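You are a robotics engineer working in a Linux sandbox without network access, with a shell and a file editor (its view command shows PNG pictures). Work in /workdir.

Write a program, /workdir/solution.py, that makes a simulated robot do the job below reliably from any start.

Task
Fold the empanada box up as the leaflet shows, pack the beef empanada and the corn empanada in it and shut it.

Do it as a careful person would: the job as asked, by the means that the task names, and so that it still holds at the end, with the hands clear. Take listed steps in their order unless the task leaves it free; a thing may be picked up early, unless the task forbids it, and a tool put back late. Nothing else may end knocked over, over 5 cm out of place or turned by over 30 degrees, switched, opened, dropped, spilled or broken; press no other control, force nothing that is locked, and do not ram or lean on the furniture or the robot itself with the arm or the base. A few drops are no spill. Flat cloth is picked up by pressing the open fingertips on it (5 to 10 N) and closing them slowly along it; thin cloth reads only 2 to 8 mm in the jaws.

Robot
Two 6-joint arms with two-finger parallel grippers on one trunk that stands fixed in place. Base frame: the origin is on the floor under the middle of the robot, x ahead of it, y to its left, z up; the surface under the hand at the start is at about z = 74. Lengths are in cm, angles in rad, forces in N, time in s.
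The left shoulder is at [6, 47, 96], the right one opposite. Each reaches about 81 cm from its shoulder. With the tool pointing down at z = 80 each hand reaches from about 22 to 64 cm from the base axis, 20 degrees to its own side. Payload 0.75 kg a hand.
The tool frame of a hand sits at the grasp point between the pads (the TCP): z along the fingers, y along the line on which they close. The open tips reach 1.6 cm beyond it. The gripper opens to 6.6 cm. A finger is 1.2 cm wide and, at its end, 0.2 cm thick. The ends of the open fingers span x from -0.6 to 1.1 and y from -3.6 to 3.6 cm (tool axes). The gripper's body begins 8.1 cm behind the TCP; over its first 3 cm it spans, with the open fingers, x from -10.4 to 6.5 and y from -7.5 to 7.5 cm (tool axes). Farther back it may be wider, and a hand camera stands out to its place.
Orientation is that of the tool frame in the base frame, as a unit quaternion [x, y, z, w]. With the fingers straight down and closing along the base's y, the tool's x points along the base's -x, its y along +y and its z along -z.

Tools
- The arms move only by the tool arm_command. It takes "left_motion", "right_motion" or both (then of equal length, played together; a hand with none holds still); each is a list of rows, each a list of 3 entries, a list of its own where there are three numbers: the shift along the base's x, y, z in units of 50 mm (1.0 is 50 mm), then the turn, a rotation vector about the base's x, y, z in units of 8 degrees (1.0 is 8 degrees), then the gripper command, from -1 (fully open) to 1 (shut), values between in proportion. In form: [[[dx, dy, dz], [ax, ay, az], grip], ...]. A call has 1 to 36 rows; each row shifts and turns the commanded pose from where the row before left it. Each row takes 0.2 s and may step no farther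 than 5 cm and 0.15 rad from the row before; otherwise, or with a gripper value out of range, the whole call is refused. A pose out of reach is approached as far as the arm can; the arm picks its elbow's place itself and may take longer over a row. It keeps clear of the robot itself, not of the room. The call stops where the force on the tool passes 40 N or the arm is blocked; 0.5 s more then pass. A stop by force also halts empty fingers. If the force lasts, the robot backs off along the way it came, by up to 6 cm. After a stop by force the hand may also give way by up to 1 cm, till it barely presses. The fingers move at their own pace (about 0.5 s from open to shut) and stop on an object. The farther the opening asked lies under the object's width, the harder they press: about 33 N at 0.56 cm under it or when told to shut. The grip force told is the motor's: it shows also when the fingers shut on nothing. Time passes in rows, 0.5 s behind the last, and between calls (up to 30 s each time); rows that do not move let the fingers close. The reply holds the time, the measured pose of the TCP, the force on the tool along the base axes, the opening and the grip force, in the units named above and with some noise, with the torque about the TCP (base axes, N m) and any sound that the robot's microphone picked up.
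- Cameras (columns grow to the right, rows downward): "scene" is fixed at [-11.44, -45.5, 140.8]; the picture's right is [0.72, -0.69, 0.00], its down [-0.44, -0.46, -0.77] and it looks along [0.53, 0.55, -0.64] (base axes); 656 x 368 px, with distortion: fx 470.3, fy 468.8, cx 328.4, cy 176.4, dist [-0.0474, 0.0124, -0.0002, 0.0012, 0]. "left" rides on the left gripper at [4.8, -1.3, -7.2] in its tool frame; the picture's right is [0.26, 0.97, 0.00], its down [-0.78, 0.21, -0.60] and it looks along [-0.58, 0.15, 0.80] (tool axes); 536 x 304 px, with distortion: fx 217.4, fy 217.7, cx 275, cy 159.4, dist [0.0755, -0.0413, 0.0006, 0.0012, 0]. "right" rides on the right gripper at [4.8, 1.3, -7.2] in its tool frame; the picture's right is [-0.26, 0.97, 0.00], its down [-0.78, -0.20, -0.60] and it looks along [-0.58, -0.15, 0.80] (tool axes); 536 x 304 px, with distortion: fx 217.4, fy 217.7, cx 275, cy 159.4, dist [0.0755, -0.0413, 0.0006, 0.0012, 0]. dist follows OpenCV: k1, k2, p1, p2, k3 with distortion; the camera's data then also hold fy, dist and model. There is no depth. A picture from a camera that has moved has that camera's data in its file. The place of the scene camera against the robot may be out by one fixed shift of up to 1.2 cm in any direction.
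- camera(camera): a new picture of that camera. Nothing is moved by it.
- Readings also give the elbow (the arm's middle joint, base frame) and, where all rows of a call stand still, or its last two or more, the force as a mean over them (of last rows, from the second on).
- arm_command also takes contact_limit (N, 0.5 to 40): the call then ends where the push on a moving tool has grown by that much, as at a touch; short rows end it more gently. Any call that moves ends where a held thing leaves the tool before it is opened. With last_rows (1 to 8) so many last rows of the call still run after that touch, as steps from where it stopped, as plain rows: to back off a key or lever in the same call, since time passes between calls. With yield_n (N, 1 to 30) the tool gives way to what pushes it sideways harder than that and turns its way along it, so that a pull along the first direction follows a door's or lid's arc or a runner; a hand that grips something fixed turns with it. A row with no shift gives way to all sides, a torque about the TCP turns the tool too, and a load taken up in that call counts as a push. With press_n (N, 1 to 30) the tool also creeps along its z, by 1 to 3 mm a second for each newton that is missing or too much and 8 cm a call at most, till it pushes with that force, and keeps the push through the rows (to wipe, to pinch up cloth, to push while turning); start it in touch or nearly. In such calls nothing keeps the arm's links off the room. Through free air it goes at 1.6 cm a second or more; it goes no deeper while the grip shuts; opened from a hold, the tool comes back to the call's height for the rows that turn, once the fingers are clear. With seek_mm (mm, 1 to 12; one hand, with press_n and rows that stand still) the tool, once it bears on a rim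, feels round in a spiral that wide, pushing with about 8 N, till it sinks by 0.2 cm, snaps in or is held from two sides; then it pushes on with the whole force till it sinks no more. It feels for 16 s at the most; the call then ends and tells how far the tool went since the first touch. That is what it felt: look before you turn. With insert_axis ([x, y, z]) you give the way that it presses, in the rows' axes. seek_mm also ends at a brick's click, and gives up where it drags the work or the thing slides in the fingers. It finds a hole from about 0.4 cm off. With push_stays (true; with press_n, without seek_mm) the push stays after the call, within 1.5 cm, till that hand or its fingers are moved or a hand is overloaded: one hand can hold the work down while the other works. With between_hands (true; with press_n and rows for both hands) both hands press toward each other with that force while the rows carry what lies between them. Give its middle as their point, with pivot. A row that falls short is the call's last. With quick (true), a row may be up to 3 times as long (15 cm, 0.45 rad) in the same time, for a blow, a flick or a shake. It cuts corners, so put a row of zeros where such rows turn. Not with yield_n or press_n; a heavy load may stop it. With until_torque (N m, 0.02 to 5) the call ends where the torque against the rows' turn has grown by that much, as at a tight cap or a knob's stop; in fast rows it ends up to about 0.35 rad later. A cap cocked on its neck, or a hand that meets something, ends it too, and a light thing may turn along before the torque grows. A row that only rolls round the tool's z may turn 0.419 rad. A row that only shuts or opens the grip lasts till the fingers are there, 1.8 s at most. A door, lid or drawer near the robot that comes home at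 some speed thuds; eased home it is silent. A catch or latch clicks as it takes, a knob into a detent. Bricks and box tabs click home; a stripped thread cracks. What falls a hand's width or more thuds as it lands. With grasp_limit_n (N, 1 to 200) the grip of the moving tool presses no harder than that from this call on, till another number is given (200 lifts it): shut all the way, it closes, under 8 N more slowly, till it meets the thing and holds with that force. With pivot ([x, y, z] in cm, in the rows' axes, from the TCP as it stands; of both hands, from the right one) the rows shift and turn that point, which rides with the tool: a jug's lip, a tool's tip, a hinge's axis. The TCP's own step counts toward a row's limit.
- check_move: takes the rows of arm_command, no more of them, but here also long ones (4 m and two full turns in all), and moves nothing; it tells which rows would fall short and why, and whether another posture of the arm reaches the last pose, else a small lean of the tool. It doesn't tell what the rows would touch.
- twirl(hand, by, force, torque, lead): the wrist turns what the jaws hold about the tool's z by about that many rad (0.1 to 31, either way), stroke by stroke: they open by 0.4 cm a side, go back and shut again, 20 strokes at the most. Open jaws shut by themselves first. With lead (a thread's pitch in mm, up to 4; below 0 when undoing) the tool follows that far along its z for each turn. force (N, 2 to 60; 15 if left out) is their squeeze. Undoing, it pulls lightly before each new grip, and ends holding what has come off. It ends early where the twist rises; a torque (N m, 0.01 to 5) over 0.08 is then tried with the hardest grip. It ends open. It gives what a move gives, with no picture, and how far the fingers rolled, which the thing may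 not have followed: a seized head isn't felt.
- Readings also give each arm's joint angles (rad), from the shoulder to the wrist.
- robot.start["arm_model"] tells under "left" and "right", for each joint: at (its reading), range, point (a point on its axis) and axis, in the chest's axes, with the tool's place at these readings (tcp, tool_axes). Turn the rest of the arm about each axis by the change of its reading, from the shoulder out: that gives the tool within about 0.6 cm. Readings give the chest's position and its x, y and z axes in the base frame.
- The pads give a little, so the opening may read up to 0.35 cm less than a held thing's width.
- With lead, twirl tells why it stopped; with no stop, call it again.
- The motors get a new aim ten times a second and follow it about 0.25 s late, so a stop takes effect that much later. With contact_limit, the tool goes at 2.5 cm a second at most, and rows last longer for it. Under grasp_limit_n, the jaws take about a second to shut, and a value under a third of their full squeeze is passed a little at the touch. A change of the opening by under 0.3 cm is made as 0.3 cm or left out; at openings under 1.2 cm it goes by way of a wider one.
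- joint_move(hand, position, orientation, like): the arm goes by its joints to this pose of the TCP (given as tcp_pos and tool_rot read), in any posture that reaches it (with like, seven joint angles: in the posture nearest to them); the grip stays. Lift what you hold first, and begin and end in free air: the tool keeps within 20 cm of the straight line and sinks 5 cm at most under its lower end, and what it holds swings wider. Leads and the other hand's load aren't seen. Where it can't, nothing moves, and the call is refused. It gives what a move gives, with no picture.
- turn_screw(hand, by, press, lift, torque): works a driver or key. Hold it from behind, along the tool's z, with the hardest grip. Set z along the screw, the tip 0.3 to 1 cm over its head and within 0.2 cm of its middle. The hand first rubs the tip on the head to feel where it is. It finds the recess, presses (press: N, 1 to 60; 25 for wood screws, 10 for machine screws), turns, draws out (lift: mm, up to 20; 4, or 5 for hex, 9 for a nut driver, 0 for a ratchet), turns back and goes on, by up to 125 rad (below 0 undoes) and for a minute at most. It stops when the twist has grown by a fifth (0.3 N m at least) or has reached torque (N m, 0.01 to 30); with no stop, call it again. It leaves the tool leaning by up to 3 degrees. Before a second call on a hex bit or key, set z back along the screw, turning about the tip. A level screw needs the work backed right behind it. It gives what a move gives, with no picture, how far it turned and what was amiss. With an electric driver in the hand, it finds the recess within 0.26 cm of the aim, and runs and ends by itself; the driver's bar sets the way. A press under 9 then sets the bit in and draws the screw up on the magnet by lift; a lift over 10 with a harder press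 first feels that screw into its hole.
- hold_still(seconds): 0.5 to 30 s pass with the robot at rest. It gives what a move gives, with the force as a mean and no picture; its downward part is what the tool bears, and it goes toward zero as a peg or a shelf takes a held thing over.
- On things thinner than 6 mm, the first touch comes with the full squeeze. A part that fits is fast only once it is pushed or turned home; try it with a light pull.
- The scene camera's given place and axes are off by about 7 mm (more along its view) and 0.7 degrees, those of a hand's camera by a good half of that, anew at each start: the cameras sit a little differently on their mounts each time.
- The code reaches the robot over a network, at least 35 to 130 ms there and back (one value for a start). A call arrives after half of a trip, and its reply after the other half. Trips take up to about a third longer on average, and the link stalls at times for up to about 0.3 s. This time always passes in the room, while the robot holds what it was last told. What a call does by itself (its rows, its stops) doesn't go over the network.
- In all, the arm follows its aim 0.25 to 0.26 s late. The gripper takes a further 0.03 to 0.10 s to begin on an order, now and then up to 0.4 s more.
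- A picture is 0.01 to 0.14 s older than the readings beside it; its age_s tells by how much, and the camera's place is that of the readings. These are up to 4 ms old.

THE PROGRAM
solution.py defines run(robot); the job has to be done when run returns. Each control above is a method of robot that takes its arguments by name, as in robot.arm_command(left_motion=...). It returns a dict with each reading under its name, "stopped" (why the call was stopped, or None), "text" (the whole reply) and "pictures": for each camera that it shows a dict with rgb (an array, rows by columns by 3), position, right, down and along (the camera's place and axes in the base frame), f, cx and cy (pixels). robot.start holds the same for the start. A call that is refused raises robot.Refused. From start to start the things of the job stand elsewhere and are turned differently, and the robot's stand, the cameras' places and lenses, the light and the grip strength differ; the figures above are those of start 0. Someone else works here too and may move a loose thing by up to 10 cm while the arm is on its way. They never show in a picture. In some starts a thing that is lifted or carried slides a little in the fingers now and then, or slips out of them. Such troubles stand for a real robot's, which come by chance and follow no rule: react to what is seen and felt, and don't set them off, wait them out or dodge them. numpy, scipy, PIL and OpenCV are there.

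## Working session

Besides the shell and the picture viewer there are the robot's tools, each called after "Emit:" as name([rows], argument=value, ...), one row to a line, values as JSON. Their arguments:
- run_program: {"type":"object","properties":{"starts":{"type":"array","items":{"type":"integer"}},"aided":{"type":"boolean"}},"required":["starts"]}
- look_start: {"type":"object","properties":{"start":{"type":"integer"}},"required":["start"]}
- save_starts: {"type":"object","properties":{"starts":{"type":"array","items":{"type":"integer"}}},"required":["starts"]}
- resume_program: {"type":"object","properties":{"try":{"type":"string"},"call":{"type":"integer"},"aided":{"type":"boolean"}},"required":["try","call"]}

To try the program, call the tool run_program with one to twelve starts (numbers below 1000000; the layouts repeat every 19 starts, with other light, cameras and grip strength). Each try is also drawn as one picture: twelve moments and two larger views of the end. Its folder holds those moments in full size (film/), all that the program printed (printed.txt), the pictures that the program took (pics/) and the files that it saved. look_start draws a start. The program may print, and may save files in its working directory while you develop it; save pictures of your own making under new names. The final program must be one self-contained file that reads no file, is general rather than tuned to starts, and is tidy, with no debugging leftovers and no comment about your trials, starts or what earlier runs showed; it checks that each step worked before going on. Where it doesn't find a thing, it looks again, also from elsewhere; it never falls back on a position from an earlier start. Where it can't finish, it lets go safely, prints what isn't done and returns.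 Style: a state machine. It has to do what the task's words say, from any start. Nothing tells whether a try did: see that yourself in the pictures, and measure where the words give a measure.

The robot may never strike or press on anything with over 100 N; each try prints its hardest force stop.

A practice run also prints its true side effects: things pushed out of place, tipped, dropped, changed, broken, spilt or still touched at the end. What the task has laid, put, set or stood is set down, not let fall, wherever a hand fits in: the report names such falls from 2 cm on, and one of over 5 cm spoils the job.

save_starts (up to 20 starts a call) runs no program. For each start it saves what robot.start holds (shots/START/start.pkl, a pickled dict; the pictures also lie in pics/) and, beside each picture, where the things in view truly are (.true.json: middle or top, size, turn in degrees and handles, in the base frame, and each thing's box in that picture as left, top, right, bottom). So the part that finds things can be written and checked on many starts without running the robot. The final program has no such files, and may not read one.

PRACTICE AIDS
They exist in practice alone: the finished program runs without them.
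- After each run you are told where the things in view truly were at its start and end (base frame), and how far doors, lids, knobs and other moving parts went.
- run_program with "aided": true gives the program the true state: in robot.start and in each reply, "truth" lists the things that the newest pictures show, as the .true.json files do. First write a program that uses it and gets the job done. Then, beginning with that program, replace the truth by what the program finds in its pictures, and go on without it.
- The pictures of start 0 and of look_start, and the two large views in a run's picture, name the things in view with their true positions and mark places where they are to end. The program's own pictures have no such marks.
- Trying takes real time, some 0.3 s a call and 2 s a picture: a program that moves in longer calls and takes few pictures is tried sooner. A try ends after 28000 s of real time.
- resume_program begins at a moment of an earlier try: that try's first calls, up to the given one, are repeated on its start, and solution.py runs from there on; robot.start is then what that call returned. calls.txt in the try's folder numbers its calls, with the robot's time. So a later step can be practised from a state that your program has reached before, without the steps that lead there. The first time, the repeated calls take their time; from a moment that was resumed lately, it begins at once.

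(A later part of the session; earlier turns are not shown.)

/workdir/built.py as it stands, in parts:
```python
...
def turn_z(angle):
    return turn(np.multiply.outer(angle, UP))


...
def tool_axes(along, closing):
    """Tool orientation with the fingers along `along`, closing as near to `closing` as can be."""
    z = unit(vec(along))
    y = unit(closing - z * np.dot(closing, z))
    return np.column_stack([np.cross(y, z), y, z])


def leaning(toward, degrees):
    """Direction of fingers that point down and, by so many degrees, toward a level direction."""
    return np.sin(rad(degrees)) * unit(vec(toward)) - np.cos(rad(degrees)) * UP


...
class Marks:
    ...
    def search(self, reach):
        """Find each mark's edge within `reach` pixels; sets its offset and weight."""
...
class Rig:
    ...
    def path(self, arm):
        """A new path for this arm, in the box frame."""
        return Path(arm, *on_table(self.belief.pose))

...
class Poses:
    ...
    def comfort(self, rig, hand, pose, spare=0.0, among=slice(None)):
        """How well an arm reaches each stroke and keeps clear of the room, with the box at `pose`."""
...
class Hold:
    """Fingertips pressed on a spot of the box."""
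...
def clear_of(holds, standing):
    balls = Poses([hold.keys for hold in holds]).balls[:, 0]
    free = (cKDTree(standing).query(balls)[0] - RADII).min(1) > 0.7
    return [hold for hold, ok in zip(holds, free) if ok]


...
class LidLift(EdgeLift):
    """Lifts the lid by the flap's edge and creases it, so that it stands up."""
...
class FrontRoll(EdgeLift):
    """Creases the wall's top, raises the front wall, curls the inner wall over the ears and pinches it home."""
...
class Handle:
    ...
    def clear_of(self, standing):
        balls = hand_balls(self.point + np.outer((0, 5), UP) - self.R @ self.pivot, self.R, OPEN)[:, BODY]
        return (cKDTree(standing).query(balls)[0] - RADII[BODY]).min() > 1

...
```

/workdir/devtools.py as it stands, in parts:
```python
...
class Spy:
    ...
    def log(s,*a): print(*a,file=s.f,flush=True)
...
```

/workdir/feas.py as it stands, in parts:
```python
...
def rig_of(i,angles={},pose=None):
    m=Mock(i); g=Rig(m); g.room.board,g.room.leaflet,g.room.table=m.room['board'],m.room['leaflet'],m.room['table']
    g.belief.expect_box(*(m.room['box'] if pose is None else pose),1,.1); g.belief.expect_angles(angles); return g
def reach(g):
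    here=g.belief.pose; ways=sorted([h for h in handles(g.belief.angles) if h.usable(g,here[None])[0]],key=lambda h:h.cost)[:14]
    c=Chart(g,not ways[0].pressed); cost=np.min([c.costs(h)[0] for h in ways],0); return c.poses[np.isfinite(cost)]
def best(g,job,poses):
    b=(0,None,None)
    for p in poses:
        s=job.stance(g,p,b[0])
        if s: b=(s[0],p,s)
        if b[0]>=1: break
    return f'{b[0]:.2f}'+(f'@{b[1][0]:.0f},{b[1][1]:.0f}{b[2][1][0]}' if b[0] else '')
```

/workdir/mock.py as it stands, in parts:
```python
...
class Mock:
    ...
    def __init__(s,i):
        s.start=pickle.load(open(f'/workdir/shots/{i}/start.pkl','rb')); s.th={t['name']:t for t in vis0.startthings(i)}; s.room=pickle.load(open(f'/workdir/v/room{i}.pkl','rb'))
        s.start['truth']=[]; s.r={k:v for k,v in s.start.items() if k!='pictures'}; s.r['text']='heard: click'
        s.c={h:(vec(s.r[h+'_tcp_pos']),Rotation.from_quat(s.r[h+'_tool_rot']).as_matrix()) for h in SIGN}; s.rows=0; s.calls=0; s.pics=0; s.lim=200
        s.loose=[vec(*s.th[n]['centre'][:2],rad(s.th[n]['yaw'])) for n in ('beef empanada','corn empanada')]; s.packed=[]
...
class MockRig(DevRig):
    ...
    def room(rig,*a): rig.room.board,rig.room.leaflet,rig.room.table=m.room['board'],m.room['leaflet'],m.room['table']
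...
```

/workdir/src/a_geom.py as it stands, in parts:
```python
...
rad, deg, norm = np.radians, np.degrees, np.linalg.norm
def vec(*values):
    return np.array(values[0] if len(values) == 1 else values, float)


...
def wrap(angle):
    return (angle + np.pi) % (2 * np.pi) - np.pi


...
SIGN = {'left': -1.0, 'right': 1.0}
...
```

```bash
cd /workdir && cat feas.py; cat /tmp/f3.py; cat mockall; cat /tmp/mockall.txt | cut -c1-220
```

```text
"offline feasibility helpers"
import sys; sys.path.insert(0,'/workdir')
from mock import *
def rig_of(i,angles={},pose=None):
    m=Mock(i); g=Rig(m); g.room.board,g.room.leaflet,g.room.table=m.room['board'],m.room['leaflet'],m.room['table']
    g.belief.expect_box(*(m.room['box'] if pose is None else pose),1,.1); g.belief.expect_angles(angles); return g
def reach(g):
    here=g.belief.pose; ways=sorted([h for h in handles(g.belief.angles) if h.usable(g,here[None])[0]],key=lambda h:h.cost)[:14]
    c=Chart(g,not ways[0].pressed); cost=np.min([c.costs(h)[0] for h in ways],0); return c.poses[np.isfinite(cost)]
def best(g,job,poses):
    b=(0,None,None)
    for p in poses:
        s=job.stance(g,p,b[0])
        if s: b=(s[0],p,s)
        if b[0]>=1: break
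    return f'{b[0]:.2f}'+(f'@{b[1][0]:.0f},{b[1][1]:.0f}{b[2][1][0]}' if b[0] else '')
import sys; sys.path.insert(0,'/workdir')
from feas import *
A={'side+':82,'side-':82,'front ear+':72,'front ear-':72,'back ear+':89,'back ear-':89}
for i in (1,3):
    L=[l for l in open(f'/tmp/mock/{i}/log.txt') if l.startswith('JOB')][-1]; m=re.search(r'at \[(.*), (.*)\],(-?\d+)',L); pose=vec(float(m[1]),float(m[2]),rad(float(m[3])))
    g=rig_of(i,A,pose); P=reach(g); print(i,'board',r1(g.room.board,2),'leaflet',r1(g.room.leaflet,2),'table',r1(g.room.table,0),len(P))
    for yaw in range(-180,180,30):
        q=P[np.abs(wrap(P[:,2]-rad(yaw)))<rad(15.1)]
        if len(q): print(' ',yaw,len(q),'x',r1([q[:,0].min(),q[:,0].max()],0),'y',r1([q[:,1].min(),q[:,1].max()],0),end=';')
    print()
#!/bin/bash
export OMP_NUM_THREADS=1 OPENBLAS_NUM_THREADS=1; cd /workdir; L=${@:-$(seq 0 18)}
echo $L | tr ' ' '\n' | xargs -P2 -n1 python3 mock.py 2>&1 | sort -n > /tmp/mockall.txt
0 done 1178s 490c 116p cpu49 M Sir1.0 M Fol0.8 M Sir0.9 Fol0.8 Eal1.0 Eal1.0 Eal1.0 M Eal1.0 M Frl0.6 M Lir1.0 M Wir1.0 Wir1.0 M Wir1.0 Wir1.0 M Flr1.0 M Bal1.0 Par1.0 Par1.0 Shl1.0
1 front 566s 218c 56p cpu34 M Sil0.7 M Fol0.5 M Sil0.6 M Fol0.8 Eal1.0 Eal1.0 Eal1.0 Eal0.9 !! front: Trouble the hands cannot get at the top @ front do choose choose !! front: Trouble the hands cannot get at the top @ f
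2 done 1130s 478c 110p cpu44 Sir0.8 M For0.9 M Sir1.0 Fol0.8 Eal1.0 Eal1.0 Eal1.0 M Eal1.0 M Frl0.7 M Lir1.0 Wir0.7 Wir1.0 M Wir1.0 Wir1.0 M Flr1.0 M Bal1.0 Par1.0 Par1.0 Shl1.0
3 front 555s 214c 55p cpu34 M Sir0.3 M Sil0.2 M Fol0.8 M Fol0.8 Eal1.0 Eal0.9 Eal0.7 M Eal1.0 !! front: Trouble the hands cannot get at the top @ front do choose choose !! front: Trouble the hands cannot get at the top @
4 done 1176s 487c 113p cpu52 Sir1.0 M Fol0.8 M M Sir0.9 M Fol0.4 Eal1.0 Eal0.9 Eal0.9 Eal0.7 M Frl0.6 Lir0.8 M Wir1.0 Wir1.0 M Wir1.0 Wir1.0 M Flr0.9 M Bal1.0 Par1.0 Par0.6 Shl0.5
5 done 1128s 464c 113p cpu42 M Sir0.9 M Sir0.9 M Fol0.5 M Fol0.8 Eal1.0 Eal1.0 Eal1.0 Eal1.0 M Frl0.7 Lir1.0 M Wir1.0 Wir1.0 M Wir1.0 Wir1.0 M Flr1.0 Bar1.0 M Par1.0 Par0.7 Shl1.0
6 done 1176s 437c 104p cpu39 M Sil0.7 M Fol0.8 M Sil0.7 M Fol0.6 Eal0.9 Eal0.9 Eal0.8 Eal0.7 M Frr0.6 M Lil1.0 Wil1.0 Wil1.0 Wil1.0 Wil0.6 Fll1.0 Bal1.0 Par0.9 Par0.8 Shl1.0
7 done 1149s 458c 110p cpu47 Sil0.8 Fol1.0 M Sir1.0 M Fol0.8 Eal1.0 Eal1.0 Eal1.0 Eal1.0 M Frl0.6 M Lir1.0 M Wir1.0 Wir1.0 M Wir1.0 Wir0.9 M Flr1.0 M Bal1.0 Par1.0 Par1.0 Shl0.8
8 done 1146s 452c 107p cpu43 Sil0.5 Fol0.8 M Sir1.0 M Fol0.5 Eal1.0 Eal1.0 Eal1.0 Eal0.6 M Frl0.7 M Lir1.0 Wir1.0 Wir1.0 M Wir1.0 Wir1.0 M Flr1.0 M Bal1.0 Par1.0 Par0.9 Shl1.0
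9 done 1139s 458c 110p cpu42 M Sir1.0 M Sir0.9 Fol0.8 M Fol0.8 Eal1.0 Eal1.0 Eal1.0 Eal1.0 M Frl0.7 Lir1.0 M Wir1.0 Wir1.0 M Wir1.0 Wir1.0 M Flr1.0 M Bal1.0 Par1.0 Par1.0 Shl0.9
10 pack 1075s 451c 110p cpu46 M Sir1.0 M Fol0.8 M Sil0.7 M Fol0.8 Eal1.0 Eal1.0 Eal0.9 Eal0.9 M Frl0.6 Lir1.0 M Wir1.0 Wir1.0 M Wir1.0 Wir1.0 M Flr1.0 Bar1.0 M Par1.0 Par1.0 !! pack: NoWay no free way for the right hand 
11 done 1172s 484c 116p cpu55 M Sil0.6 M Fol0.8 M Sil0.7 M Fol0.8 Eal1.0 Eal1.0 Eal1.0 Eal0.9 M Frl0.4 M Lir0.4 M Wir1.0 Wir1.0 M Wir1.0 Wir1.0 M Flr1.0 M Bal1.0 Par1.0 Par1.0 Shl0.5
12 done 1162s 483c 116p cpu48 M Sir1.0 M For1.0 M Sir1.0 Fol0.8 Eal1.0 Eal1.0 Eal1.0 M Eal1.0 M Frl0.6 M Lir1.0 M Wir1.0 Wir1.0 M Wir1.0 Wir1.0 M Flr1.0 Bar0.6 M Par1.0 Par0.8 Shl1.0
13 done 1151s 465c 110p cpu45 M Sir0.7 M Sir0.6 Fol0.8 M Fol0.8 Eal1.0 Eal1.0 Eal1.0 Eal0.9 M Frl0.6 M Lir1.0 Wir0.7 Wir1.0 M Wir1.0 Wir1.0 M Flr1.0 M Bal1.0 Par1.0 Par1.0 Shl0.9
14 done 1167s 478c 113p cpu52 M Sil0.7 Fol0.8 M Sir1.0 Fol0.8 Eal1.0 Eal1.0 Eal1.0 M Eal1.0 M Frl0.6 M Lir1.0 M Wir1.0 Wir1.0 M Wir1.0 Wir1.0 M Flr1.0 M Bal1.0 Par1.0 Par1.0 Shl0.8
15 pack 1055s 426c 104p cpu49 Sil0.7 Sil0.7 M Fol0.9 M Fol0.8 Eal1.0 Eal1.0 Eal1.0 Eal1.0 M Frl0.6 Lir1.0 M Wir1.0 Wir1.0 M Wir1.0 Wir1.0 M Flr1.0 Bar0.8 M Par1.0 Par0.6 !! pack: NoWay no free way for the right hand @ pa
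16 done 1157s 458c 110p cpu48 M Sir1.0 M Sil0.9 Fol0.9 M Fol0.8 Eal1.0 Eal1.0 Eal1.0 Eal1.0 M Frl0.7 M Lir1.0 Wir1.0 Wir1.0 M Wir1.0 Wir1.0 M Flr1.0 M Bal1.0 Par1.0 Par1.0 Shl1.0
17 done 1118s 454c 109p cpu54 M Sir1.0 M For1.0 M Sil0.7 M Fol0.8 Eal1.0 Eal1.0 Eal0.9 Eal0.5 M Frl0.7 Lir1.0 M Wir1.0 Wir1.0 M Wir1.0 Wir0.9 M Flr1.0 M Bal1.0 Par1.0 Par1.0 Shl0.9
18 done 1160s 481c 116p cpu53 M Sir0.9 M Sir1.0 M Fol1.0 M Fol0.8 Eal1.0 Eal1.0 Eal1.0 M Eal1.0 M Frl0.7 M Lir1.0 Wir1.0 Wir1.0 M Wir1.0 Wir1.0 M Flr1.0 M Bal1.0 Par1.0 Par1.0 Shl1.0
```

```bash
cd /workdir && cat > /tmp/f4.py <<'EOF'
import sys; sys.path.insert(0,'/workdir')
from feas import *
A={'side+':82,'side-':82,'front ear+':72,'front ear-':72,'back ear+':89,'back ear-':89}
for i in (1,3):
    L=[l for l in open(f'/tmp/mock/{i}/log.txt') if l.startswith('JOB')][-1]; m=re.search(r'at \[(.*), (.*)\],(-?\d+)',L); pose=vec(float(m[1]),float(m[2]),rad(float(m[3])))
    g=rig_of(i,A,pose); P=reach(g); print(i,'board',r1(g.room.board,2),'leaflet',r1(g.room.leaflet,2),'table',r1(g.room.table,0),len(P))
    job=FrontRoll(g.belief.angles); print('holds',len(job.holds),'together',r1(job.together.max(1),2))
    for yaw in range(-180,180,20):
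        q=P[np.abs(wrap(P[:,2]-rad(yaw)))<rad(10.1)]
        if not len(q): continue
        out=f' {yaw} n{len(q)} x{r1([q[:,0].min(),q[:,0].max()],0)} y{r1([q[:,1].min(),q[:,1].max()],0)}'
        for hand in SIGN:
            w=vec([job.work.comfort(g,hand,p).max() for p in q])
            ok=np.flatnonzero(job.together.max(0)>0.1)
            h=vec([job.hold.comfort(g,OTHER[hand],p,0.06,ok).max() for p in q])
            k=np.minimum(w,h).argmax()
            out+=f' | {hand} work {w.max():.2f}@{r1(q[w.argmax(),:2],0)} hold {h.max():.2f}@{r1(q[h.argmax(),:2],0)} both {w[k]:.2f},{h[k]:.2f}@{r1(q[k,:2],0)}'
        print(out)
EOF
python3 /tmp/f4.py; sed -n 1,60p src/a_geom.py | grep -n -i "range\|LIMIT\|SPARE\|def joint_margin" ; grep -n -A8 "def joint_margin" src/a_geom.py; grep -n -B1 -A6 "def leaning\|def tool_axes\|def finger" src/a_geom.py
```

```text
1 board [45.78, -13.56, 1.07] leaflet [72.67, 15.44, -0.27] table [[80.0, 84.0], [57.0, 84.0], [28.0, 82.0], [27.0, 80.0], [27.0, 65.0], [29.0, -35.0], [30.0, -36.0], [61.0, -37.0], [80.0, -37.0]] 9357
holds 271 together [0.75, 0.75]
 -180 n322 x[34.0, 58.0] y[26.0, 46.0] | left work 3.88@[41.0, 30.0] hold -1.63@[35.0, 26.0] both 3.27,-1.63@[35.0, 26.0] | right work -8.50@[34.0, 28.0] hold 4.66@[38.0, 42.0] both -8.50,3.99@[34.0, 28.0]
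 -160 n322 x[31.0, 58.0] y[24.0, 46.0] | left work 3.88@[44.0, 32.0] hold -9.00@[31.0, 28.0] both 0.04,-9.00@[31.0, 28.0] | right work -8.50@[31.0, 28.0] hold 4.66@[34.0, 36.0] both -8.50,3.74@[31.0, 28.0]
 -140 n304 x[31.0, 53.0] y[20.0, 46.0] | left work 3.88@[47.0, 46.0] hold -9.00@[31.0, 24.0] both -0.60,-9.00@[31.0, 24.0] | right work -8.50@[31.0, 24.0] hold 4.66@[31.0, 34.0] both -8.50,3.73@[31.0, 24.0]
 -120 n296 x[31.0, 49.0] y[14.0, 46.0] | left work 2.00@[49.0, 46.0] hold -9.00@[31.0, 18.0] both -1.00,-9.00@[31.0, 18.0] | right work -8.50@[31.0, 18.0] hold 4.66@[31.0, 34.0] both -8.50,3.07@[31.0, 18.0]
 -100 n349 x[29.0, 47.0] y[8.0, 46.0] | left work 0.19@[46.0, 46.0] hold -9.00@[29.0, 18.0] both -1.00,-9.00@[29.0, 18.0] | right work -8.50@[29.0, 18.0] hold 4.66@[29.0, 28.0] both -8.50,3.52@[29.0, 18.0]
 -80 n377 x[29.0, 58.0] y[8.0, 46.0] | left work 0.61@[47.0, 38.0] hold -9.00@[29.0, 22.0] both -1.00,-9.00@[29.0, 22.0] | right work -0.08@[35.0, 8.0] hold 4.66@[29.0, 28.0] both -0.08,1.95@[35.0, 8.0]
 -60 n471 x[31.0, 58.0] y[8.0, 46.0] | left work 3.31@[50.0, 34.0] hold -9.00@[31.0, 18.0] both -1.00,-9.00@[31.0, 18.0] | right work -0.00@[35.0, 10.0] hold 4.66@[31.0, 28.0] both -0.00,3.22@[35.0, 10.0]
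 -40 n1110 x[31.0, 58.0] y[8.0, 46.0] | left work 3.88@[46.0, 30.0] hold -9.00@[31.0, 20.0] both -1.15,-9.00@[31.0, 20.0] | right work -0.12@[35.0, 10.0] hold 4.66@[31.0, 24.0] both -0.12,3.41@[35.0, 10.0]
 -20 n1230 x[31.0, 58.0] y[8.0, 46.0] | left work 3.88@[41.0, 36.0] hold -9.00@[31.0, 20.0] both -0.61,-9.00@[31.0, 20.0] | right work -0.85@[32.0, 8.0] hold 4.66@[34.0, 20.0] both -0.85,3.41@[32.0, 8.0]
 0 n1120 x[32.0, 58.0] y[12.0, 46.0] | left work 3.88@[43.0, 42.0] hold -9.00@[32.0, 14.0] both -8.50,-9.00@[32.0, 14.0] | right work -0.52@[32.0, 14.0] hold 4.66@[35.0, 22.0] both -0.52,3.41@[32.0, 14.0]
 20 n769 x[34.0, 58.0] y[12.0, 46.0] | left work 3.57@[40.0, 46.0] hold -9.00@[34.0, 36.0] both 3.19,-9.00@[34.0, 36.0] | right work -8.50@[34.0, 36.0] hold 4.66@[41.0, 38.0] both -8.50,3.41@[34.0, 36.0]
 40 n452 x[37.0, 58.0] y[10.0, 46.0] | left work 3.08@[37.0, 46.0] hold -9.00@[37.0, 18.0] both -8.50,-9.00@[37.0, 18.0] | right work -8.50@[37.0, 18.0] hold 4.64@[46.0, 46.0] both -8.50,3.11@[37.0, 18.0]
 60 n442 x[38.0, 58.0] y[6.0, 46.0] | left work 1.75@[38.0, 46.0] hold -0.37@[43.0, 8.0] both -8.50,-1.13@[41.0, 10.0] | right work -8.50@[38.0, 14.0] hold 3.41@[46.0, 46.0] both -8.50,2.24@[38.0, 14.0]
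 80 n424 x[40.0, 58.0] y[6.0, 46.0] | left work 0.38@[40.0, 46.0] hold 0.35@[47.0, 6.0] both -8.50,-1.01@[41.0, 12.0] | right work -8.50@[40.0, 16.0] hold 3.41@[44.0, 14.0] both -8.50,2.65@[40.0, 16.0]
 100 n371 x[40.0, 58.0] y[8.0, 46.0] | left work 0.32@[40.0, 42.0] hold 0.59@[47.0, 10.0] both -8.50,-1.52@[46.0, 14.0] | right work -8.50@[40.0, 22.0] hold 3.41@[43.0, 22.0] both -8.50,2.67@[40.0, 22.0]
 120 n350 x[38.0, 58.0] y[12.0, 46.0] | left work 1.96@[38.0, 34.0] hold 0.58@[47.0, 12.0] both -8.50,-1.34@[44.0, 20.0] | right work -8.50@[38.0, 34.0] hold 4.00@[46.0, 28.0] both -8.50,3.14@[38.0, 34.0]
 140 n327 x[37.0, 58.0] y[20.0, 46.0] | left work 3.32@[37.0, 38.0] hold -0.81@[44.0, 20.0] both 0.43,-0.81@[44.0, 20.0] | right work -8.50@[37.0, 38.0] hold 4.66@[46.0, 42.0] both -8.50,3.25@[37.0, 38.0]
 160 n321 x[35.0, 58.0] y[24.0, 46.0] | left work 3.88@[38.0, 24.0] hold -1.10@[38.0, 24.0] both 3.88,-1.10@[38.0, 24.0] | right work -8.50@[35.0, 28.0] hold 4.66@[43.0, 44.0] both -8.50,3.34@[35.0, 28.0]
3 board [43.56, -7.11, 1.13] leaflet [70.0, 25.0, 0.0] table [[80.0, 83.0], [47.0, 83.0], [45.0, 82.0], [37.0, 77.0], [23.0, 68.0], [23.0, -35.0], [28.0, -36.0], [73.0, -38.0], [75.0, -38.0], [80.0, -37.0]] 6950
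holds 271 together [0.75, 0.75]
 -180 n272 x[29.0, 59.0] y[30.0, 46.0] | left work 3.88@[42.0, 36.0] hold -9.00@[29.0, 34.0] both 1.59,-9.00@[29.0, 34.0] | right work -8.50@[29.0, 34.0] hold 4.66@[38.0, 40.0] both -8.50,3.25@[29.0, 34.0]
 -160 n224 x[30.0, 53.0] y[28.0, 46.0] | left work 3.88@[45.0, 32.0] hold -9.00@[30.0, 34.0] both -0.12,-9.00@[30.0, 34.0] | right work -8.50@[30.0, 34.0] hold 4.66@[33.0, 38.0] both -8.50,3.55@[30.0, 34.0]
 -140 n188 x[32.0, 47.0] y[26.0, 46.0] | left work 3.88@[47.0, 46.0] hold -9.00@[32.0, 30.0] both -0.08,-9.00@[32.0, 30.0] | right work -8.50@[32.0, 30.0] hold 4.66@[32.0, 34.0] both -8.50,4.42@[32.0, 30.0]
 -120 n196 x[30.0, 42.0] y[20.0, 46.0] | left work 1.06@[42.0, 40.0] hold -9.00@[30.0, 24.0] both -1.00,-9.00@[30.0, 24.0] | right work -8.50@[30.0, 24.0] hold 4.66@[30.0, 32.0] both -8.50,3.95@[30.0, 24.0]
 -100 n200 x[29.0, 38.0] y[14.0, 46.0] | left work -0.01@[38.0, 28.0] hold -9.00@[29.0, 20.0] both -1.00,-9.00@[29.0, 20.0] | right work -8.50@[29.0, 20.0] hold 4.66@[29.0, 26.0] both -8.50,4.12@[29.0, 20.0]
 -80 n216 x[29.0, 38.0] y[14.0, 46.0] | left work -0.00@[38.0, 40.0] hold -9.00@[29.0, 22.0] both -1.00,-9.00@[29.0, 22.0] | right work -1.00@[33.0, 14.0] hold 4.66@[29.0, 28.0] both -1.00,3.25@[33.0, 14.0]
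 -60 n226 x[30.0, 47.0] y[12.0, 46.0] | left work 1.41@[47.0, 46.0] hold -9.00@[30.0, 18.0] both -1.00,-9.00@[30.0, 18.0] | right work -1.00@[32.0, 16.0] hold 4.66@[30.0, 26.0] both -1.00,3.79@[32.0, 16.0]
 -40 n604 x[30.0, 57.0] y[14.0, 46.0] | left work 3.88@[47.0, 38.0] hold -9.00@[30.0, 20.0] both -1.13,-9.00@[30.0, 20.0] | right work -8.50@[30.0, 20.0] hold 4.66@[32.0, 20.0] both -8.50,4.53@[30.0, 20.0]
 -20 n830 x[30.0, 59.0] y[14.0, 46.0] | left work 3.88@[44.0, 36.0] hold -9.00@[30.0, 14.0] both 0.00,-9.00@[30.0, 14.0] | right work -1.37@[30.0, 14.0] hold 4.66@[33.0, 20.0] both -1.37,3.48@[30.0, 14.0]
 0 n1054 x[29.0, 59.0] y[16.0, 46.0] | left work 3.88@[44.0, 44.0] hold -9.00@[29.0, 18.0] both 0.62,-9.00@[29.0, 18.0] | right work -8.50@[29.0, 18.0] hold 4.66@[36.0, 24.0] both -8.50,3.25@[29.0, 18.0]
 20 n730 x[30.0, 57.0] y[16.0, 46.0] | left work 3.53@[39.0, 46.0] hold -9.00@[30.0, 22.0] both -0.39,-9.00@[30.0, 22.0] | right work -8.50@[30.0, 22.0] hold 4.66@[41.0, 38.0] both -8.50,3.07@[30.0, 22.0]
 40 n405 x[32.0, 53.0] y[14.0, 46.0] | left work 3.22@[36.0, 46.0] hold -9.00@[32.0, 22.0] both -0.89,-9.00@[32.0, 22.0] | right work -8.50@[32.0, 22.0] hold 4.66@[45.0, 46.0] both -8.50,2.18@[32.0, 22.0]
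 60 n377 x[33.0, 50.0] y[10.0, 46.0] | left work 2.99@[33.0, 46.0] hold -9.00@[33.0, 20.0] both -8.50,-9.00@[33.0, 20.0] | right work -8.50@[33.0, 20.0] hold 3.41@[45.0, 46.0] both -8.50,1.25@[33.0, 20.0]
 80 n359 x[35.0, 51.0] y[10.0, 46.0] | left work 2.09@[35.0, 46.0] hold -1.66@[42.0, 12.0] both -8.50,-1.66@[42.0, 12.0] | right work -8.50@[35.0, 20.0] hold 3.25@[45.0, 18.0] both -8.50,0.93@[35.0, 20.0]
 100 n316 x[35.0, 51.0] y[14.0, 46.0] | left work 2.05@[35.0, 42.0] hold -1.63@[45.0, 14.0] both -8.50,-1.63@[45.0, 14.0] | right work -8.50@[35.0, 26.0] hold 3.41@[44.0, 22.0] both -8.50,0.69@[35.0, 26.0]
 120 n244 x[35.0, 53.0] y[18.0, 46.0] | left work 2.84@[35.0, 34.0] hold -1.73@[45.0, 18.0] both -8.50,-1.73@[45.0, 18.0] | right work -8.50@[35.0, 32.0] hold 3.87@[45.0, 26.0] both -8.50,1.38@[35.0, 32.0]
 140 n245 x[33.0, 57.0] y[24.0, 46.0] | left work 3.59@[36.0, 32.0] hold -9.00@[33.0, 36.0] both 3.13,-9.00@[33.0, 36.0] | right work -8.50@[33.0, 36.0] hold 4.66@[45.0, 40.0] both -8.50,1.65@[33.0, 36.0]
 160 n264 x[30.0, 59.0] y[30.0, 46.0] | left work 3.86@[41.0, 36.0] hold -9.00@[30.0, 38.0] both 2.15,-9.00@[30.0, 38.0] | right work -8.50@[30.0, 38.0] hold 4.66@[42.0, 42.0] both -8.50,2.46@[30.0, 38.0]
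121:def joint_margin(q, spare=0.0):
122-    return np.nan_to_num(np.minimum(q - JOINT_LOW, JOINT_HIGH - q) + spare, nan=-1).min(-1)
123-
124-
125-def gravity_torques(hand, q):
126-    _, tool, points, axes = linkage(hand, q)
127-    base, elbow, wrist = points[0], points[2], points[3]
128-    masses = ((0.79, base + 0.7 * (elbow - base), 2), (0.73, elbow + 0.6 * (wrist - elbow), 3),
129-              (0.85, wrist + 7.5 * tool[:, 2], 6))
54-
55:def tool_axes(along, closing):
56-    """Tool orientation with the fingers along `along`, closing as near to `closing` as can be."""
57-    z = unit(vec(along))
58-    y = unit(closing - z * np.dot(closing, z))
59-    return np.column_stack([np.cross(y, z), y, z])
60-
61-
62:def leaning(toward, degrees):
63-    """Direction of fingers that point down and, by so many degrees, toward a level direction."""
64-    return np.sin(rad(degrees)) * unit(vec(toward)) - np.cos(rad(degrees)) * UP
65-
66-
67-# ---------------------------------------------------------------- the arms
68-
--
78-
79:def finger(side, gap=OPEN):
80-    """The end of one finger's inner face in the tool frame."""
81-    return TIP + side * gap / 2 * EY
82-
83-
84-def shoulder(hand):
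85-    return vec(6.01, -47 * SIGN[hand], 96.0)
```

```bash
cd /workdir && cat > /tmp/f5.py <<'EOF'
import sys; sys.path.insert(0,'/workdir')
from feas import *
import mock, devtools
A={'side+':82,'side-':82,'front ear+':72,'front ear-':72,'back ear+':89,'back ear-':89}
G=FrontRoll.__init__.__globals__
def wide(standing):
    return clear_of([Hold(vec(x, y, 2 * HALF), tool_axes(leaning(turn_z(rad(skew)) @ -EY, lean), closing), lean, 0)
                     for x in (-4,-2, 0, 2,4) for y in (0.5,2, 3.5, 5) for skew in range(-105, 106, 15) for lean in (20, 31, 40)
                     for closing in (np.cross(turn_z(rad(skew)) @ EY, UP), -np.cross(turn_z(rad(skew)) @ EY, UP), UP, -UP)], standing)
old=G['holds_from_behind']
for i in (1,3):
    L=[l for l in open(f'/tmp/mock/{i}/log.txt') if l.startswith('JOB')][-1]; m=re.search(r'at \[(.*), (.*)\],(-?\d+)',L); pose=vec(float(m[1]),float(m[2]),rad(float(m[3])))
    for lid in (0,50):
      g=rig_of(i,{**A,'lid':lid},pose); P=reach(g); P=P[(P[:,1]<30)&(P[:,0]<50)]
      if lid==0: print(i,'LidLift',best(g,LidLift(g.belief.angles),P))
      for name,f in (('old',old),('wide',wide)):
        G['holds_from_behind']=f
        job=FrontRoll(g.belief.angles); out=f'{i} lid {lid} {name} holds {len(job.holds)}:'
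        for yaw in range(-180,180,20):
            q=P[np.abs(wrap(P[:,2]-rad(yaw)))<rad(10.1)]
            b=best(g,job,q)
            if b!='0.00': out+=f' {yaw}:{b}'
        print(out,flush=True)
EOF
time python3 /tmp/f5.py
```

```text
1 LidLift 1.00@32,8l
1 lid 0 old holds 271:
1 lid 0 wide holds 1337:
1 lid 50 old holds 224: -180:0.59@34,14l -160:0.59@32,12l 160:0.59@37,16l
1 lid 50 wide holds 1269: -180:0.59@34,14l -160:0.59@32,12l 160:0.59@37,16l
3 LidLift 0.77@33,14l
3 lid 0 old holds 271:
3 lid 0 wide holds 1337:
3 lid 50 old holds 224: -180:0.38@30,20l -160:0.59@30,18l
3 lid 50 wide holds 1269: -180:0.38@30,20l -160:0.59@30,18l
real	0m21.052s
user	0m19.375s
sys	0m1.828s
```

View /workdir/shots/3/pics/000_scene.png

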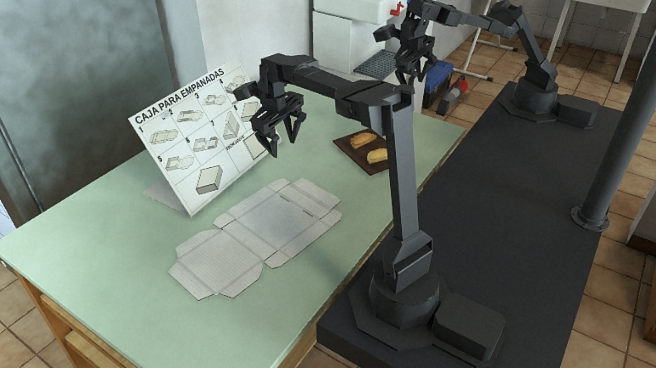

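```bash
cd /workdir
cat mock.py | cut -c1-260; cat devtools.py | cut -c1-260; grep -n "PACK\|pack\|empanada" /tmp/mock/10/log.txt | head -12 | cut -c1-250
```

```text
"kinematic stand-in for the robot with perfect seeing, to test planning: python3 mock.py START..."
import sys,os,runpy,copy,traceback; sys.path.insert(0,'/workdir')
from devtools import *
import devtools,vis0
class Mock:
    class Refused(Exception): pass
    def __init__(s,i):
        s.start=pickle.load(open(f'/workdir/shots/{i}/start.pkl','rb')); s.th={t['name']:t for t in vis0.startthings(i)}; s.room=pickle.load(open(f'/workdir/v/room{i}.pkl','rb'))
        s.start['truth']=[]; s.r={k:v for k,v in s.start.items() if k!='pictures'}; s.r['text']='heard: click'
        s.c={h:(vec(s.r[h+'_tcp_pos']),Rotation.from_quat(s.r[h+'_tool_rot']).as_matrix()) for h in SIGN}; s.rows=0; s.calls=0; s.pics=0; s.lim=200
        s.loose=[vec(*s.th[n]['centre'][:2],rad(s.th[n]['yaw'])) for n in ('beef empanada','corn empanada')]; s.packed=[]
    def reply(s):
        s.calls+=1; s.r['time_s']=s.rows*0.2
        for h,(p,R) in s.c.items():
            s.r[h+'_tcp_pos']=p.tolist(); s.r[h+'_tool_rot']=Rotation.from_matrix(R).as_quat().tolist(); s.r[h+'_joint angles']=np.insert(inverse(h,p,R),2,0).tolist()
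        return dict(s.r)
    def arm_command(s,**k):
        s.lim=k.get('grasp_limit_n',s.lim)
        for h in SIGN:
            rows=k.get(h+'_motion') or []; assert len(rows)<=36
            for d,w,g in rows:
                assert norm(d)<=1 and norm(w)*rad(8)<=0.15 and -1<=g<=1,(d,w,g)
                s.c[h]=(s.c[h][0]+5*vec(d),turn(vec(w)*rad(8))@s.c[h][1]); s.r[h+'_opening']=max(0.3 if s.lim>10 else 4.2,3.3*(1-g)); s.rows+=1
        return s.reply()
    def hold_still(s,seconds): s.rows+=5*seconds; return s.reply()
    def joint_move(s,hand,position,orientation,like): s.c[hand]=(vec(position),Rotation.from_quat(orientation).as_matrix()); return s.reply()
    def camera(s,camera): s.pics+=1; return dict(s.reply(),pictures={camera:None})
class MockRig(DevRig):
    def view(s,camera,picture=None):
        if picture is not None: s.__dict__.setdefault('first',{})[camera]=Rig.view(s,camera,picture)
        else: s.robot.camera(camera=camera)
        v=copy.copy(s.first[camera]); v.n=0; v.marks=types.SimpleNamespace(matched=np.ones(99,bool),hidden=np.zeros(99,bool))
        if camera in s.arms: a=s.arms[camera]; v.t=a.read_p+a.read_R@v.mount[1]
        return v
SET=Pack.set_down
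def patch(m):
    def find(belief,*a): belief.expect_box(*m.room['box'],1,.1); return belief
    def room(rig,*a): rig.room.board,rig.room.leaflet,rig.room.table=m.room['board'],m.room['leaflet'],m.room['table']
    def down(s,rig,arm,way,frame,pose):
        SET(s,rig,arm,way,frame,pose)
        if pose==s.place: m.loose=[p for p in m.loose if norm((p-s.pastry)[:2])>1]; m.packed.append(vec(way[3]*3.2,0.6,0))
    ORIG['match_box']=lambda *a:True; S.explain=lambda b,*a:b; S.find_box=find; S.map_room=room; Belief.calibrate_mount=lambda *a:True; S.locate_board=lambda *a:(m.room['board'],1)
    ORIG['find_pastries']=lambda rig,v:m.loose+[vec(*placed(rig.belief.pose,p[None])[0,:2],rig.belief.pose[2]+np.pi/2) for p in m.packed]; Pack.set_down=down
if __name__=='__main__':
  for i in sys.argv[1:]:
    os.makedirs(f'/tmp/mock/{i}',exist_ok=True); os.chdir(f'/tmp/mock/{i}'); m=Mock(int(i)); patch(m); t=time.time(); out=sys.stdout; sys.stdout=open('printed.txt','w')
    p=drive(m,rig=MockRig,stop=lambda p:sum(p.troubles.values())>=2); sys.stdout=out
    L=open('log.txt').read().split('\n')
    print(i,p.state,f'{m.rows*0.2:.0f}s {m.calls}c {m.pics}p cpu{time.time()-t:.0f}',' '.join('M' if l[:4]=='MOVE' else l[:90] if l[0]=='!' else l.split()[1][:2]+re.search(r' (\d\.\d)\d (.)',l).expand(r'\2\1') for l in L if l[:4] in('MOVE','JOB ') or l[:2]=='!
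"development only: logging, snapshots, truth"
import sys,os,glob,pickle,types,time,re,traceback
def load(parts=None):
    m=types.ModuleType('sol'); sys.modules['sol']=m
    for f in sorted(glob.glob('/workdir/src/[a-y]_*.py')): exec(compile(open(f).read(),f,'exec'),m.__dict__)
    return m
S=load(); globals().update({k:v for k,v in S.__dict__.items() if not k.startswith('__')})
TN={'front':'front wall','top':'wall top','inner':'inner wall','back':'back wall','lid':'lid','flap':'lid flap','side+':'right side','side-':'left side','front ear+':'right front ear','front ear-':'left front ear','back ear+':'right back ear','back ear-':'left
SH={'front':'F','top':'T','inner':'I','back':'B','lid':'L','flap':'Fl','side+':'S+','side-':'S-','front ear+':'Ef+','front ear-':'Ef-','back ear+':'Eb+','back ear-':'Eb-','wing+':'W+','wing-':'W-'}
r1=lambda x,n=1:np.round(np.asarray(x,float),n).tolist()
class Spy:
    "wraps the robot: counts calls, keeps the newest truth, logs"
    def __init__(s,robot,n=0): s._r=robot; s.n=n; s.start=robot.start; s.Refused=robot.Refused; s.T={}; s.last={}; s.t=0; s.f=open('log.txt','w'); s.note(robot.start); s.tag=''; s.t=0
    def note(s,r):
        s.fresh={t['name']:t for t in r.get('truth',[]) or []}; s.T.update(s.fresh); s.t=r.get('time_s',s.t)
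    def log(s,*a): print(*a,file=s.f,flush=True)
    def ang(s,n): return s.T.get('empanada box '+TN[n],{}).get('now',0)
    def pose(s): b=s.T['empanada box']; return b['centre'][0],b['centre'][1],rad(b['yaw'])
    def state(s,names=None):
        b=s.fresh.get('empanada box'); o=f"{b['centre'][0]},{b['centre'][1]},{b['yaw']:.0f}"+(f" z{b['centre'][2]-74.15:.1f}" if b['centre'][2]>74.25 else '')+(f" t{b['tilt']}" if b['tilt'] else '') if b else 'box?'
        last=s.last; now={n:(lambda a:round(a,1) if abs(a)<6 and abs(a)>0.45 else round(a))(s.fresh['empanada box '+t]['now']) for n,t in TN.items() if 'empanada box '+t in s.fresh}
        s.last={**last,**now}; return o+' '+' '.join(f'{SH[n]}={a}' for n,a in now.items() if a!=last.get(n,0))
    def __getattr__(s,k):
        def call(**kw):
            r=getattr(s._r,k)(**kw); s.n+=1; s.note(r); return r
        return call
def sheet(ims,cols,path='/workdir/v/a.png'):
    h,w=ims[0].shape[:2]; ims=[cv2.resize(i,(w,h)) for i in ims]
    while len(ims)%cols: ims.append(np.zeros_like(ims[0]))
    cv2.imwrite(path,np.vstack([np.hstack(ims[i:i+cols]) for i in range(0,len(ims),cols)]))
def draw(view,m,sc=1):
    im=cv2.resize(view.rgb[...,::-1].astype(np.uint8),None,fx=sc,fy=sc,interpolation=cv2.INTER_CUBIC)
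    if m is not None:
        for uv,k,ok,h in zip(m.pixels,m.kind,m.matched,m.hidden):
            if ok or not h: cv2.circle(im,tuple(np.round((uv+0.5)*sc-0.5).astype(int).tolist()),1,[(0,255,0),(255,255,0),(255,0,255)][k] if ok else (0,0,255),-1)
    return im
def light(view):
    if view is None: return None
    v=View.__new__(View); v.__dict__.update({k:view.__dict__[k] for k in ('R','t','focal','centre','size','covered','mount','camera','joints')}); return v
class DevRig(Rig):
    def __init__(s,robot,n=0):
        s.spy=Spy(robot,n); super().__init__(s.spy); s.log=s.spy.log; s.keep=True
    def play(s,*paths,tag='',**kw):
        err=None
        try: super().play(*paths,**kw)
        except Trouble as e: err=e
        if isinstance(err,NoWay):
            for p in paths:
                q=s.belief.joints(p.arm.hand,vec([k[0] for k in p.keys]),vec([k[1] for k in p.keys]),sag=False); m=joint_margin(q); k=m.argmin(); s.log('NOWAY',p.arm.hand,k,len(m),r1(q[k],2),r1(p.keys[k][0]))
        o=f'{s.spy.n} {tag or sys._getframe(1).f_code.co_name}'
        if o.endswith('travel') and not err: return
        for p in paths:
            a=p.arm; P,R=a.pose(); P2,R2=a.aim(); e=(P+R@a.pivot-P2-R2@a.pivot)@p.axes
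            o+=f" |{a.hand[0]} e{r1(e,2)} {deg(norm(rotvec(R@R2.T))):.1f} F{r1(vec(s.reply[a.hand+'_ft_force'])@p.axes,0)}".replace('.0,',',').replace('.0]',']').replace(', ',',')+(f" o{a.opening}/{s.reply[a.hand+'_finger_force']:.0f}" if a.opening<6.5 and a.o
        ex=[l for l in s.reply['text'].split('\n') if l and not l.startswith(('time_s','left_','right_','chest','left joints','right joints','stops so far'))]
        s.log(o,'|',s.spy.state(),*ex,*([f'TROUBLE {err}'] if err else []))
        if err: raise err
    def send(s,keys):
        d=super().send(keys)
        if d is not None: s.log(s.spy.n,'STOP at key',d,s.reply['stopped'],s.spy.state())
        return d
    def wait(s,t): super().wait(t); s.log(s.spy.n,'wait',s.spy.state())
    def jump(s,arm,q): s.log(s.spy.n,'JUMP',arm.hand,r1(arm.q-q,3)); super().jump(arm,q)
    def view(s,camera,picture=None):
        if picture is None:
            picture=s.robot.camera(camera=camera)['pictures'][camera]
        v=super().view(camera,picture); v.n=s.spy.n
        pickle.dump(dict(pic=picture,camera=camera,joints=getattr(v,'joints',None),mount=getattr(v,'mount',None),belief=s.belief,room=s.room,hands={h:(a.q,a.opening) for h,a in s.arms.items()},truth=s.spy.fresh,T=s.spy.T),open(f'v{v.n:03d}_{camera}.pkl','wb'))
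        cv2.imwrite(f'p{v.n:03d}_{camera}.png',picture['rgb'][:,:,::-1])
        return v
    def errors(s):
        b=s.belief; t=s.spy.T.get('empanada box')
        if not t: return f'box{r1(b.pose[:2])},{deg(b.pose[2]):.0f} '+' '.join(f'{SH[n]}~{b.angle(n):.0f}' for n in TN if abs(b.angle(n))>4)
        return f"err{r1(b.pose[:2]-t['centre'][:2])},{deg(wrap(b.pose[2]-rad(t['yaw']))):.1f} "+' '.join(f'{SH[n]}~{b.angle(n):.0f}({s.spy.ang(n):.0f})' for n in TN if abs(b.angle(n)-s.spy.ang(n))>4)

ORIG={k:getattr(S,k) for k in ('match_box','inspect','check_box','move_box','find_pastries','survey')}
def hook(g):
    def match(belief,view,guess=None):
        p0=belief.pose; ok=ORIG['match_box'](belief,view,guess); m=view.marks; d=belief.pose-p0
        if m is not None and hasattr(m,'pixels'): cv2.imwrite(f'p{view.n:03d}_{view.camera}.png',draw(view,m))
        g.log(' ',view.n,'fit',view.camera[0],'ok' if ok else 'BAD',f'{m.matched.sum()}/{(~m.hidden).sum()}' if m is not None else '',f'd{r1(d[:2],2)},{deg(d[2]):.1f}'); return ok
    def told(name):
        def call(rig,*a):
            t=time.process_time()
            try: return ORIG[name](rig,*a)
            finally: g.log(g.spy.n,name.upper(),g.errors(),'|',g.spy.state(),f'cpu{time.process_time()-t:.0f}')
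        return call
    def move(rig,h,route):
        g.log(f'MOVE {h.hand} {"press" if h.pressed else "grip"} {r1(h.point)} to {r1(route[-1][:2])},{deg(route[-1][2]):.0f} in {len(route)}'); return ORIG['move_box'](rig,h,route)
    def past(rig,view):
        f=ORIG['find_pastries'](rig,view); g.log(' ',view.n,'pastries',[(r1(p[:2]),round(deg(p[2]))) for p in f],'true',[(t['centre'],t['yaw']) for n,t in g.spy.fresh.items() if n.endswith('empanada')]); return f
    S.match_box=match; S.move_box=move; S.find_pastries=past
    for k in ('inspect','check_box','survey'): setattr(S,k,told(k))
class Halt(BaseException): pass
class DevPacker(Packer):
    def __init__(s,robot,resume=None,stop=None,rig=None):
        S.Rig=lambda r:(rig or DevRig)(r,resume[1] if resume else 0); super().__init__(robot); g=s.rig; hook(g); s.snaps={}; s.stop=stop
        if resume:
            s.snaps={k:v for k,v in pickle.load(open(glob.glob(f'/workdir/runs/{resume[0]}*')[0]+'/snaps.pkl','rb')).items() if k<=resume[1]}
            own,rg=pickle.loads(s.snaps[resume[1]]); s.__dict__.update(own); g.spy.T=rg.pop('T'); g.__dict__.update(rg); g.left,g.right=g.arms['left'],g.arms['right']; g.read(robot.start)
            for a in g.arms.values(): g.jump(a,a.aim_q)
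    def snap(s):
        g=s.rig
        for a in g.arms.values(): a.view=light(a.view)
        s.snaps[g.spy.n]=pickle.dumps(({k:v for k,v in s.__dict__.items() if k not in('rig','snaps','stop')},dict(T=g.spy.T,**{k:getattr(g,k) for k in ('belief','room','wary','clicks','squeeze','arms')})))
        pickle.dump(s.snaps,open('snaps.pkl','wb'))
    def step(s):
        s.rig.log(f'== {s.rig.spy.n} {s.state} t={s.rig.spy.t:.0f} wall={time.time()-T0:.0f} cpu={time.process_time():.0f}'); s.snap()
        if s.stop and s.stop(s): raise Halt
        try: return super().step()
        except (Trouble,GiveUp) as e: s.rig.log(f'!! {s.state}: {type(e).__name__} {e} @',*(f.name for f in traceback.extract_tb(e.__traceback__)[2:])); raise
    def choose(s,jobs,also=None):
        t=time.process_time(); r=super().choose(jobs,also); hand,way,hold,job=r; b=s.rig.belief
        s.rig.log(f'JOB {type(job).__name__} {job.name} {job.stance(s.rig,b.pose)[0]:.2f} {hand} {way} hold',hold and (r1(hold.spot[:2]),hold.lean),f'at {r1(b.pose[:2])},{deg(b.pose[2]):.0f} cpu{time.process_time()-t:.0f}'); return r
T0=time.time()
def drive(robot,resume=None,stop=None,rig=None,fix=None):
    p=DevPacker(robot,resume,stop,rig); fix and fix(p)
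    try: p.run()
    except Halt: pass
    except Exception: p.rig.log(traceback.format_exc()); raise
    p.rig.log(f'END {p.state} t={p.rig.spy.t:.0f} wall={time.time()-T0:.0f} cpu={time.process_time():.0f}'); return p
334:== 403 pack t=993 wall=43 cpu=42
344:JOB Pack empanada 1.00 right (-22, 15, 1, 1, -1) hold None at [35.5, 8.9],361 cpu2
355:== 429 pack t=1045 wall=45 cpu=45
360:JOB Pack empanada 1.00 right (22, 0, 1, -1, 1) hold None at [35.5, 8.9],361 cpu0
361:!! pack: NoWay no free way for the right hand @ pack do run take travel
363:== 439 pack t=1056 wall=46 cpu=45
368:JOB Pack empanada 1.00 right (22, 0, 1, -1, 1) hold None at [35.5, 8.9],361 cpu0
369:!! pack: NoWay no free way for the right hand @ pack do run take travel
371:== 451 pack t=1075 wall=46 cpu=46
372:END pack t=1075 wall=46 cpu=46
```

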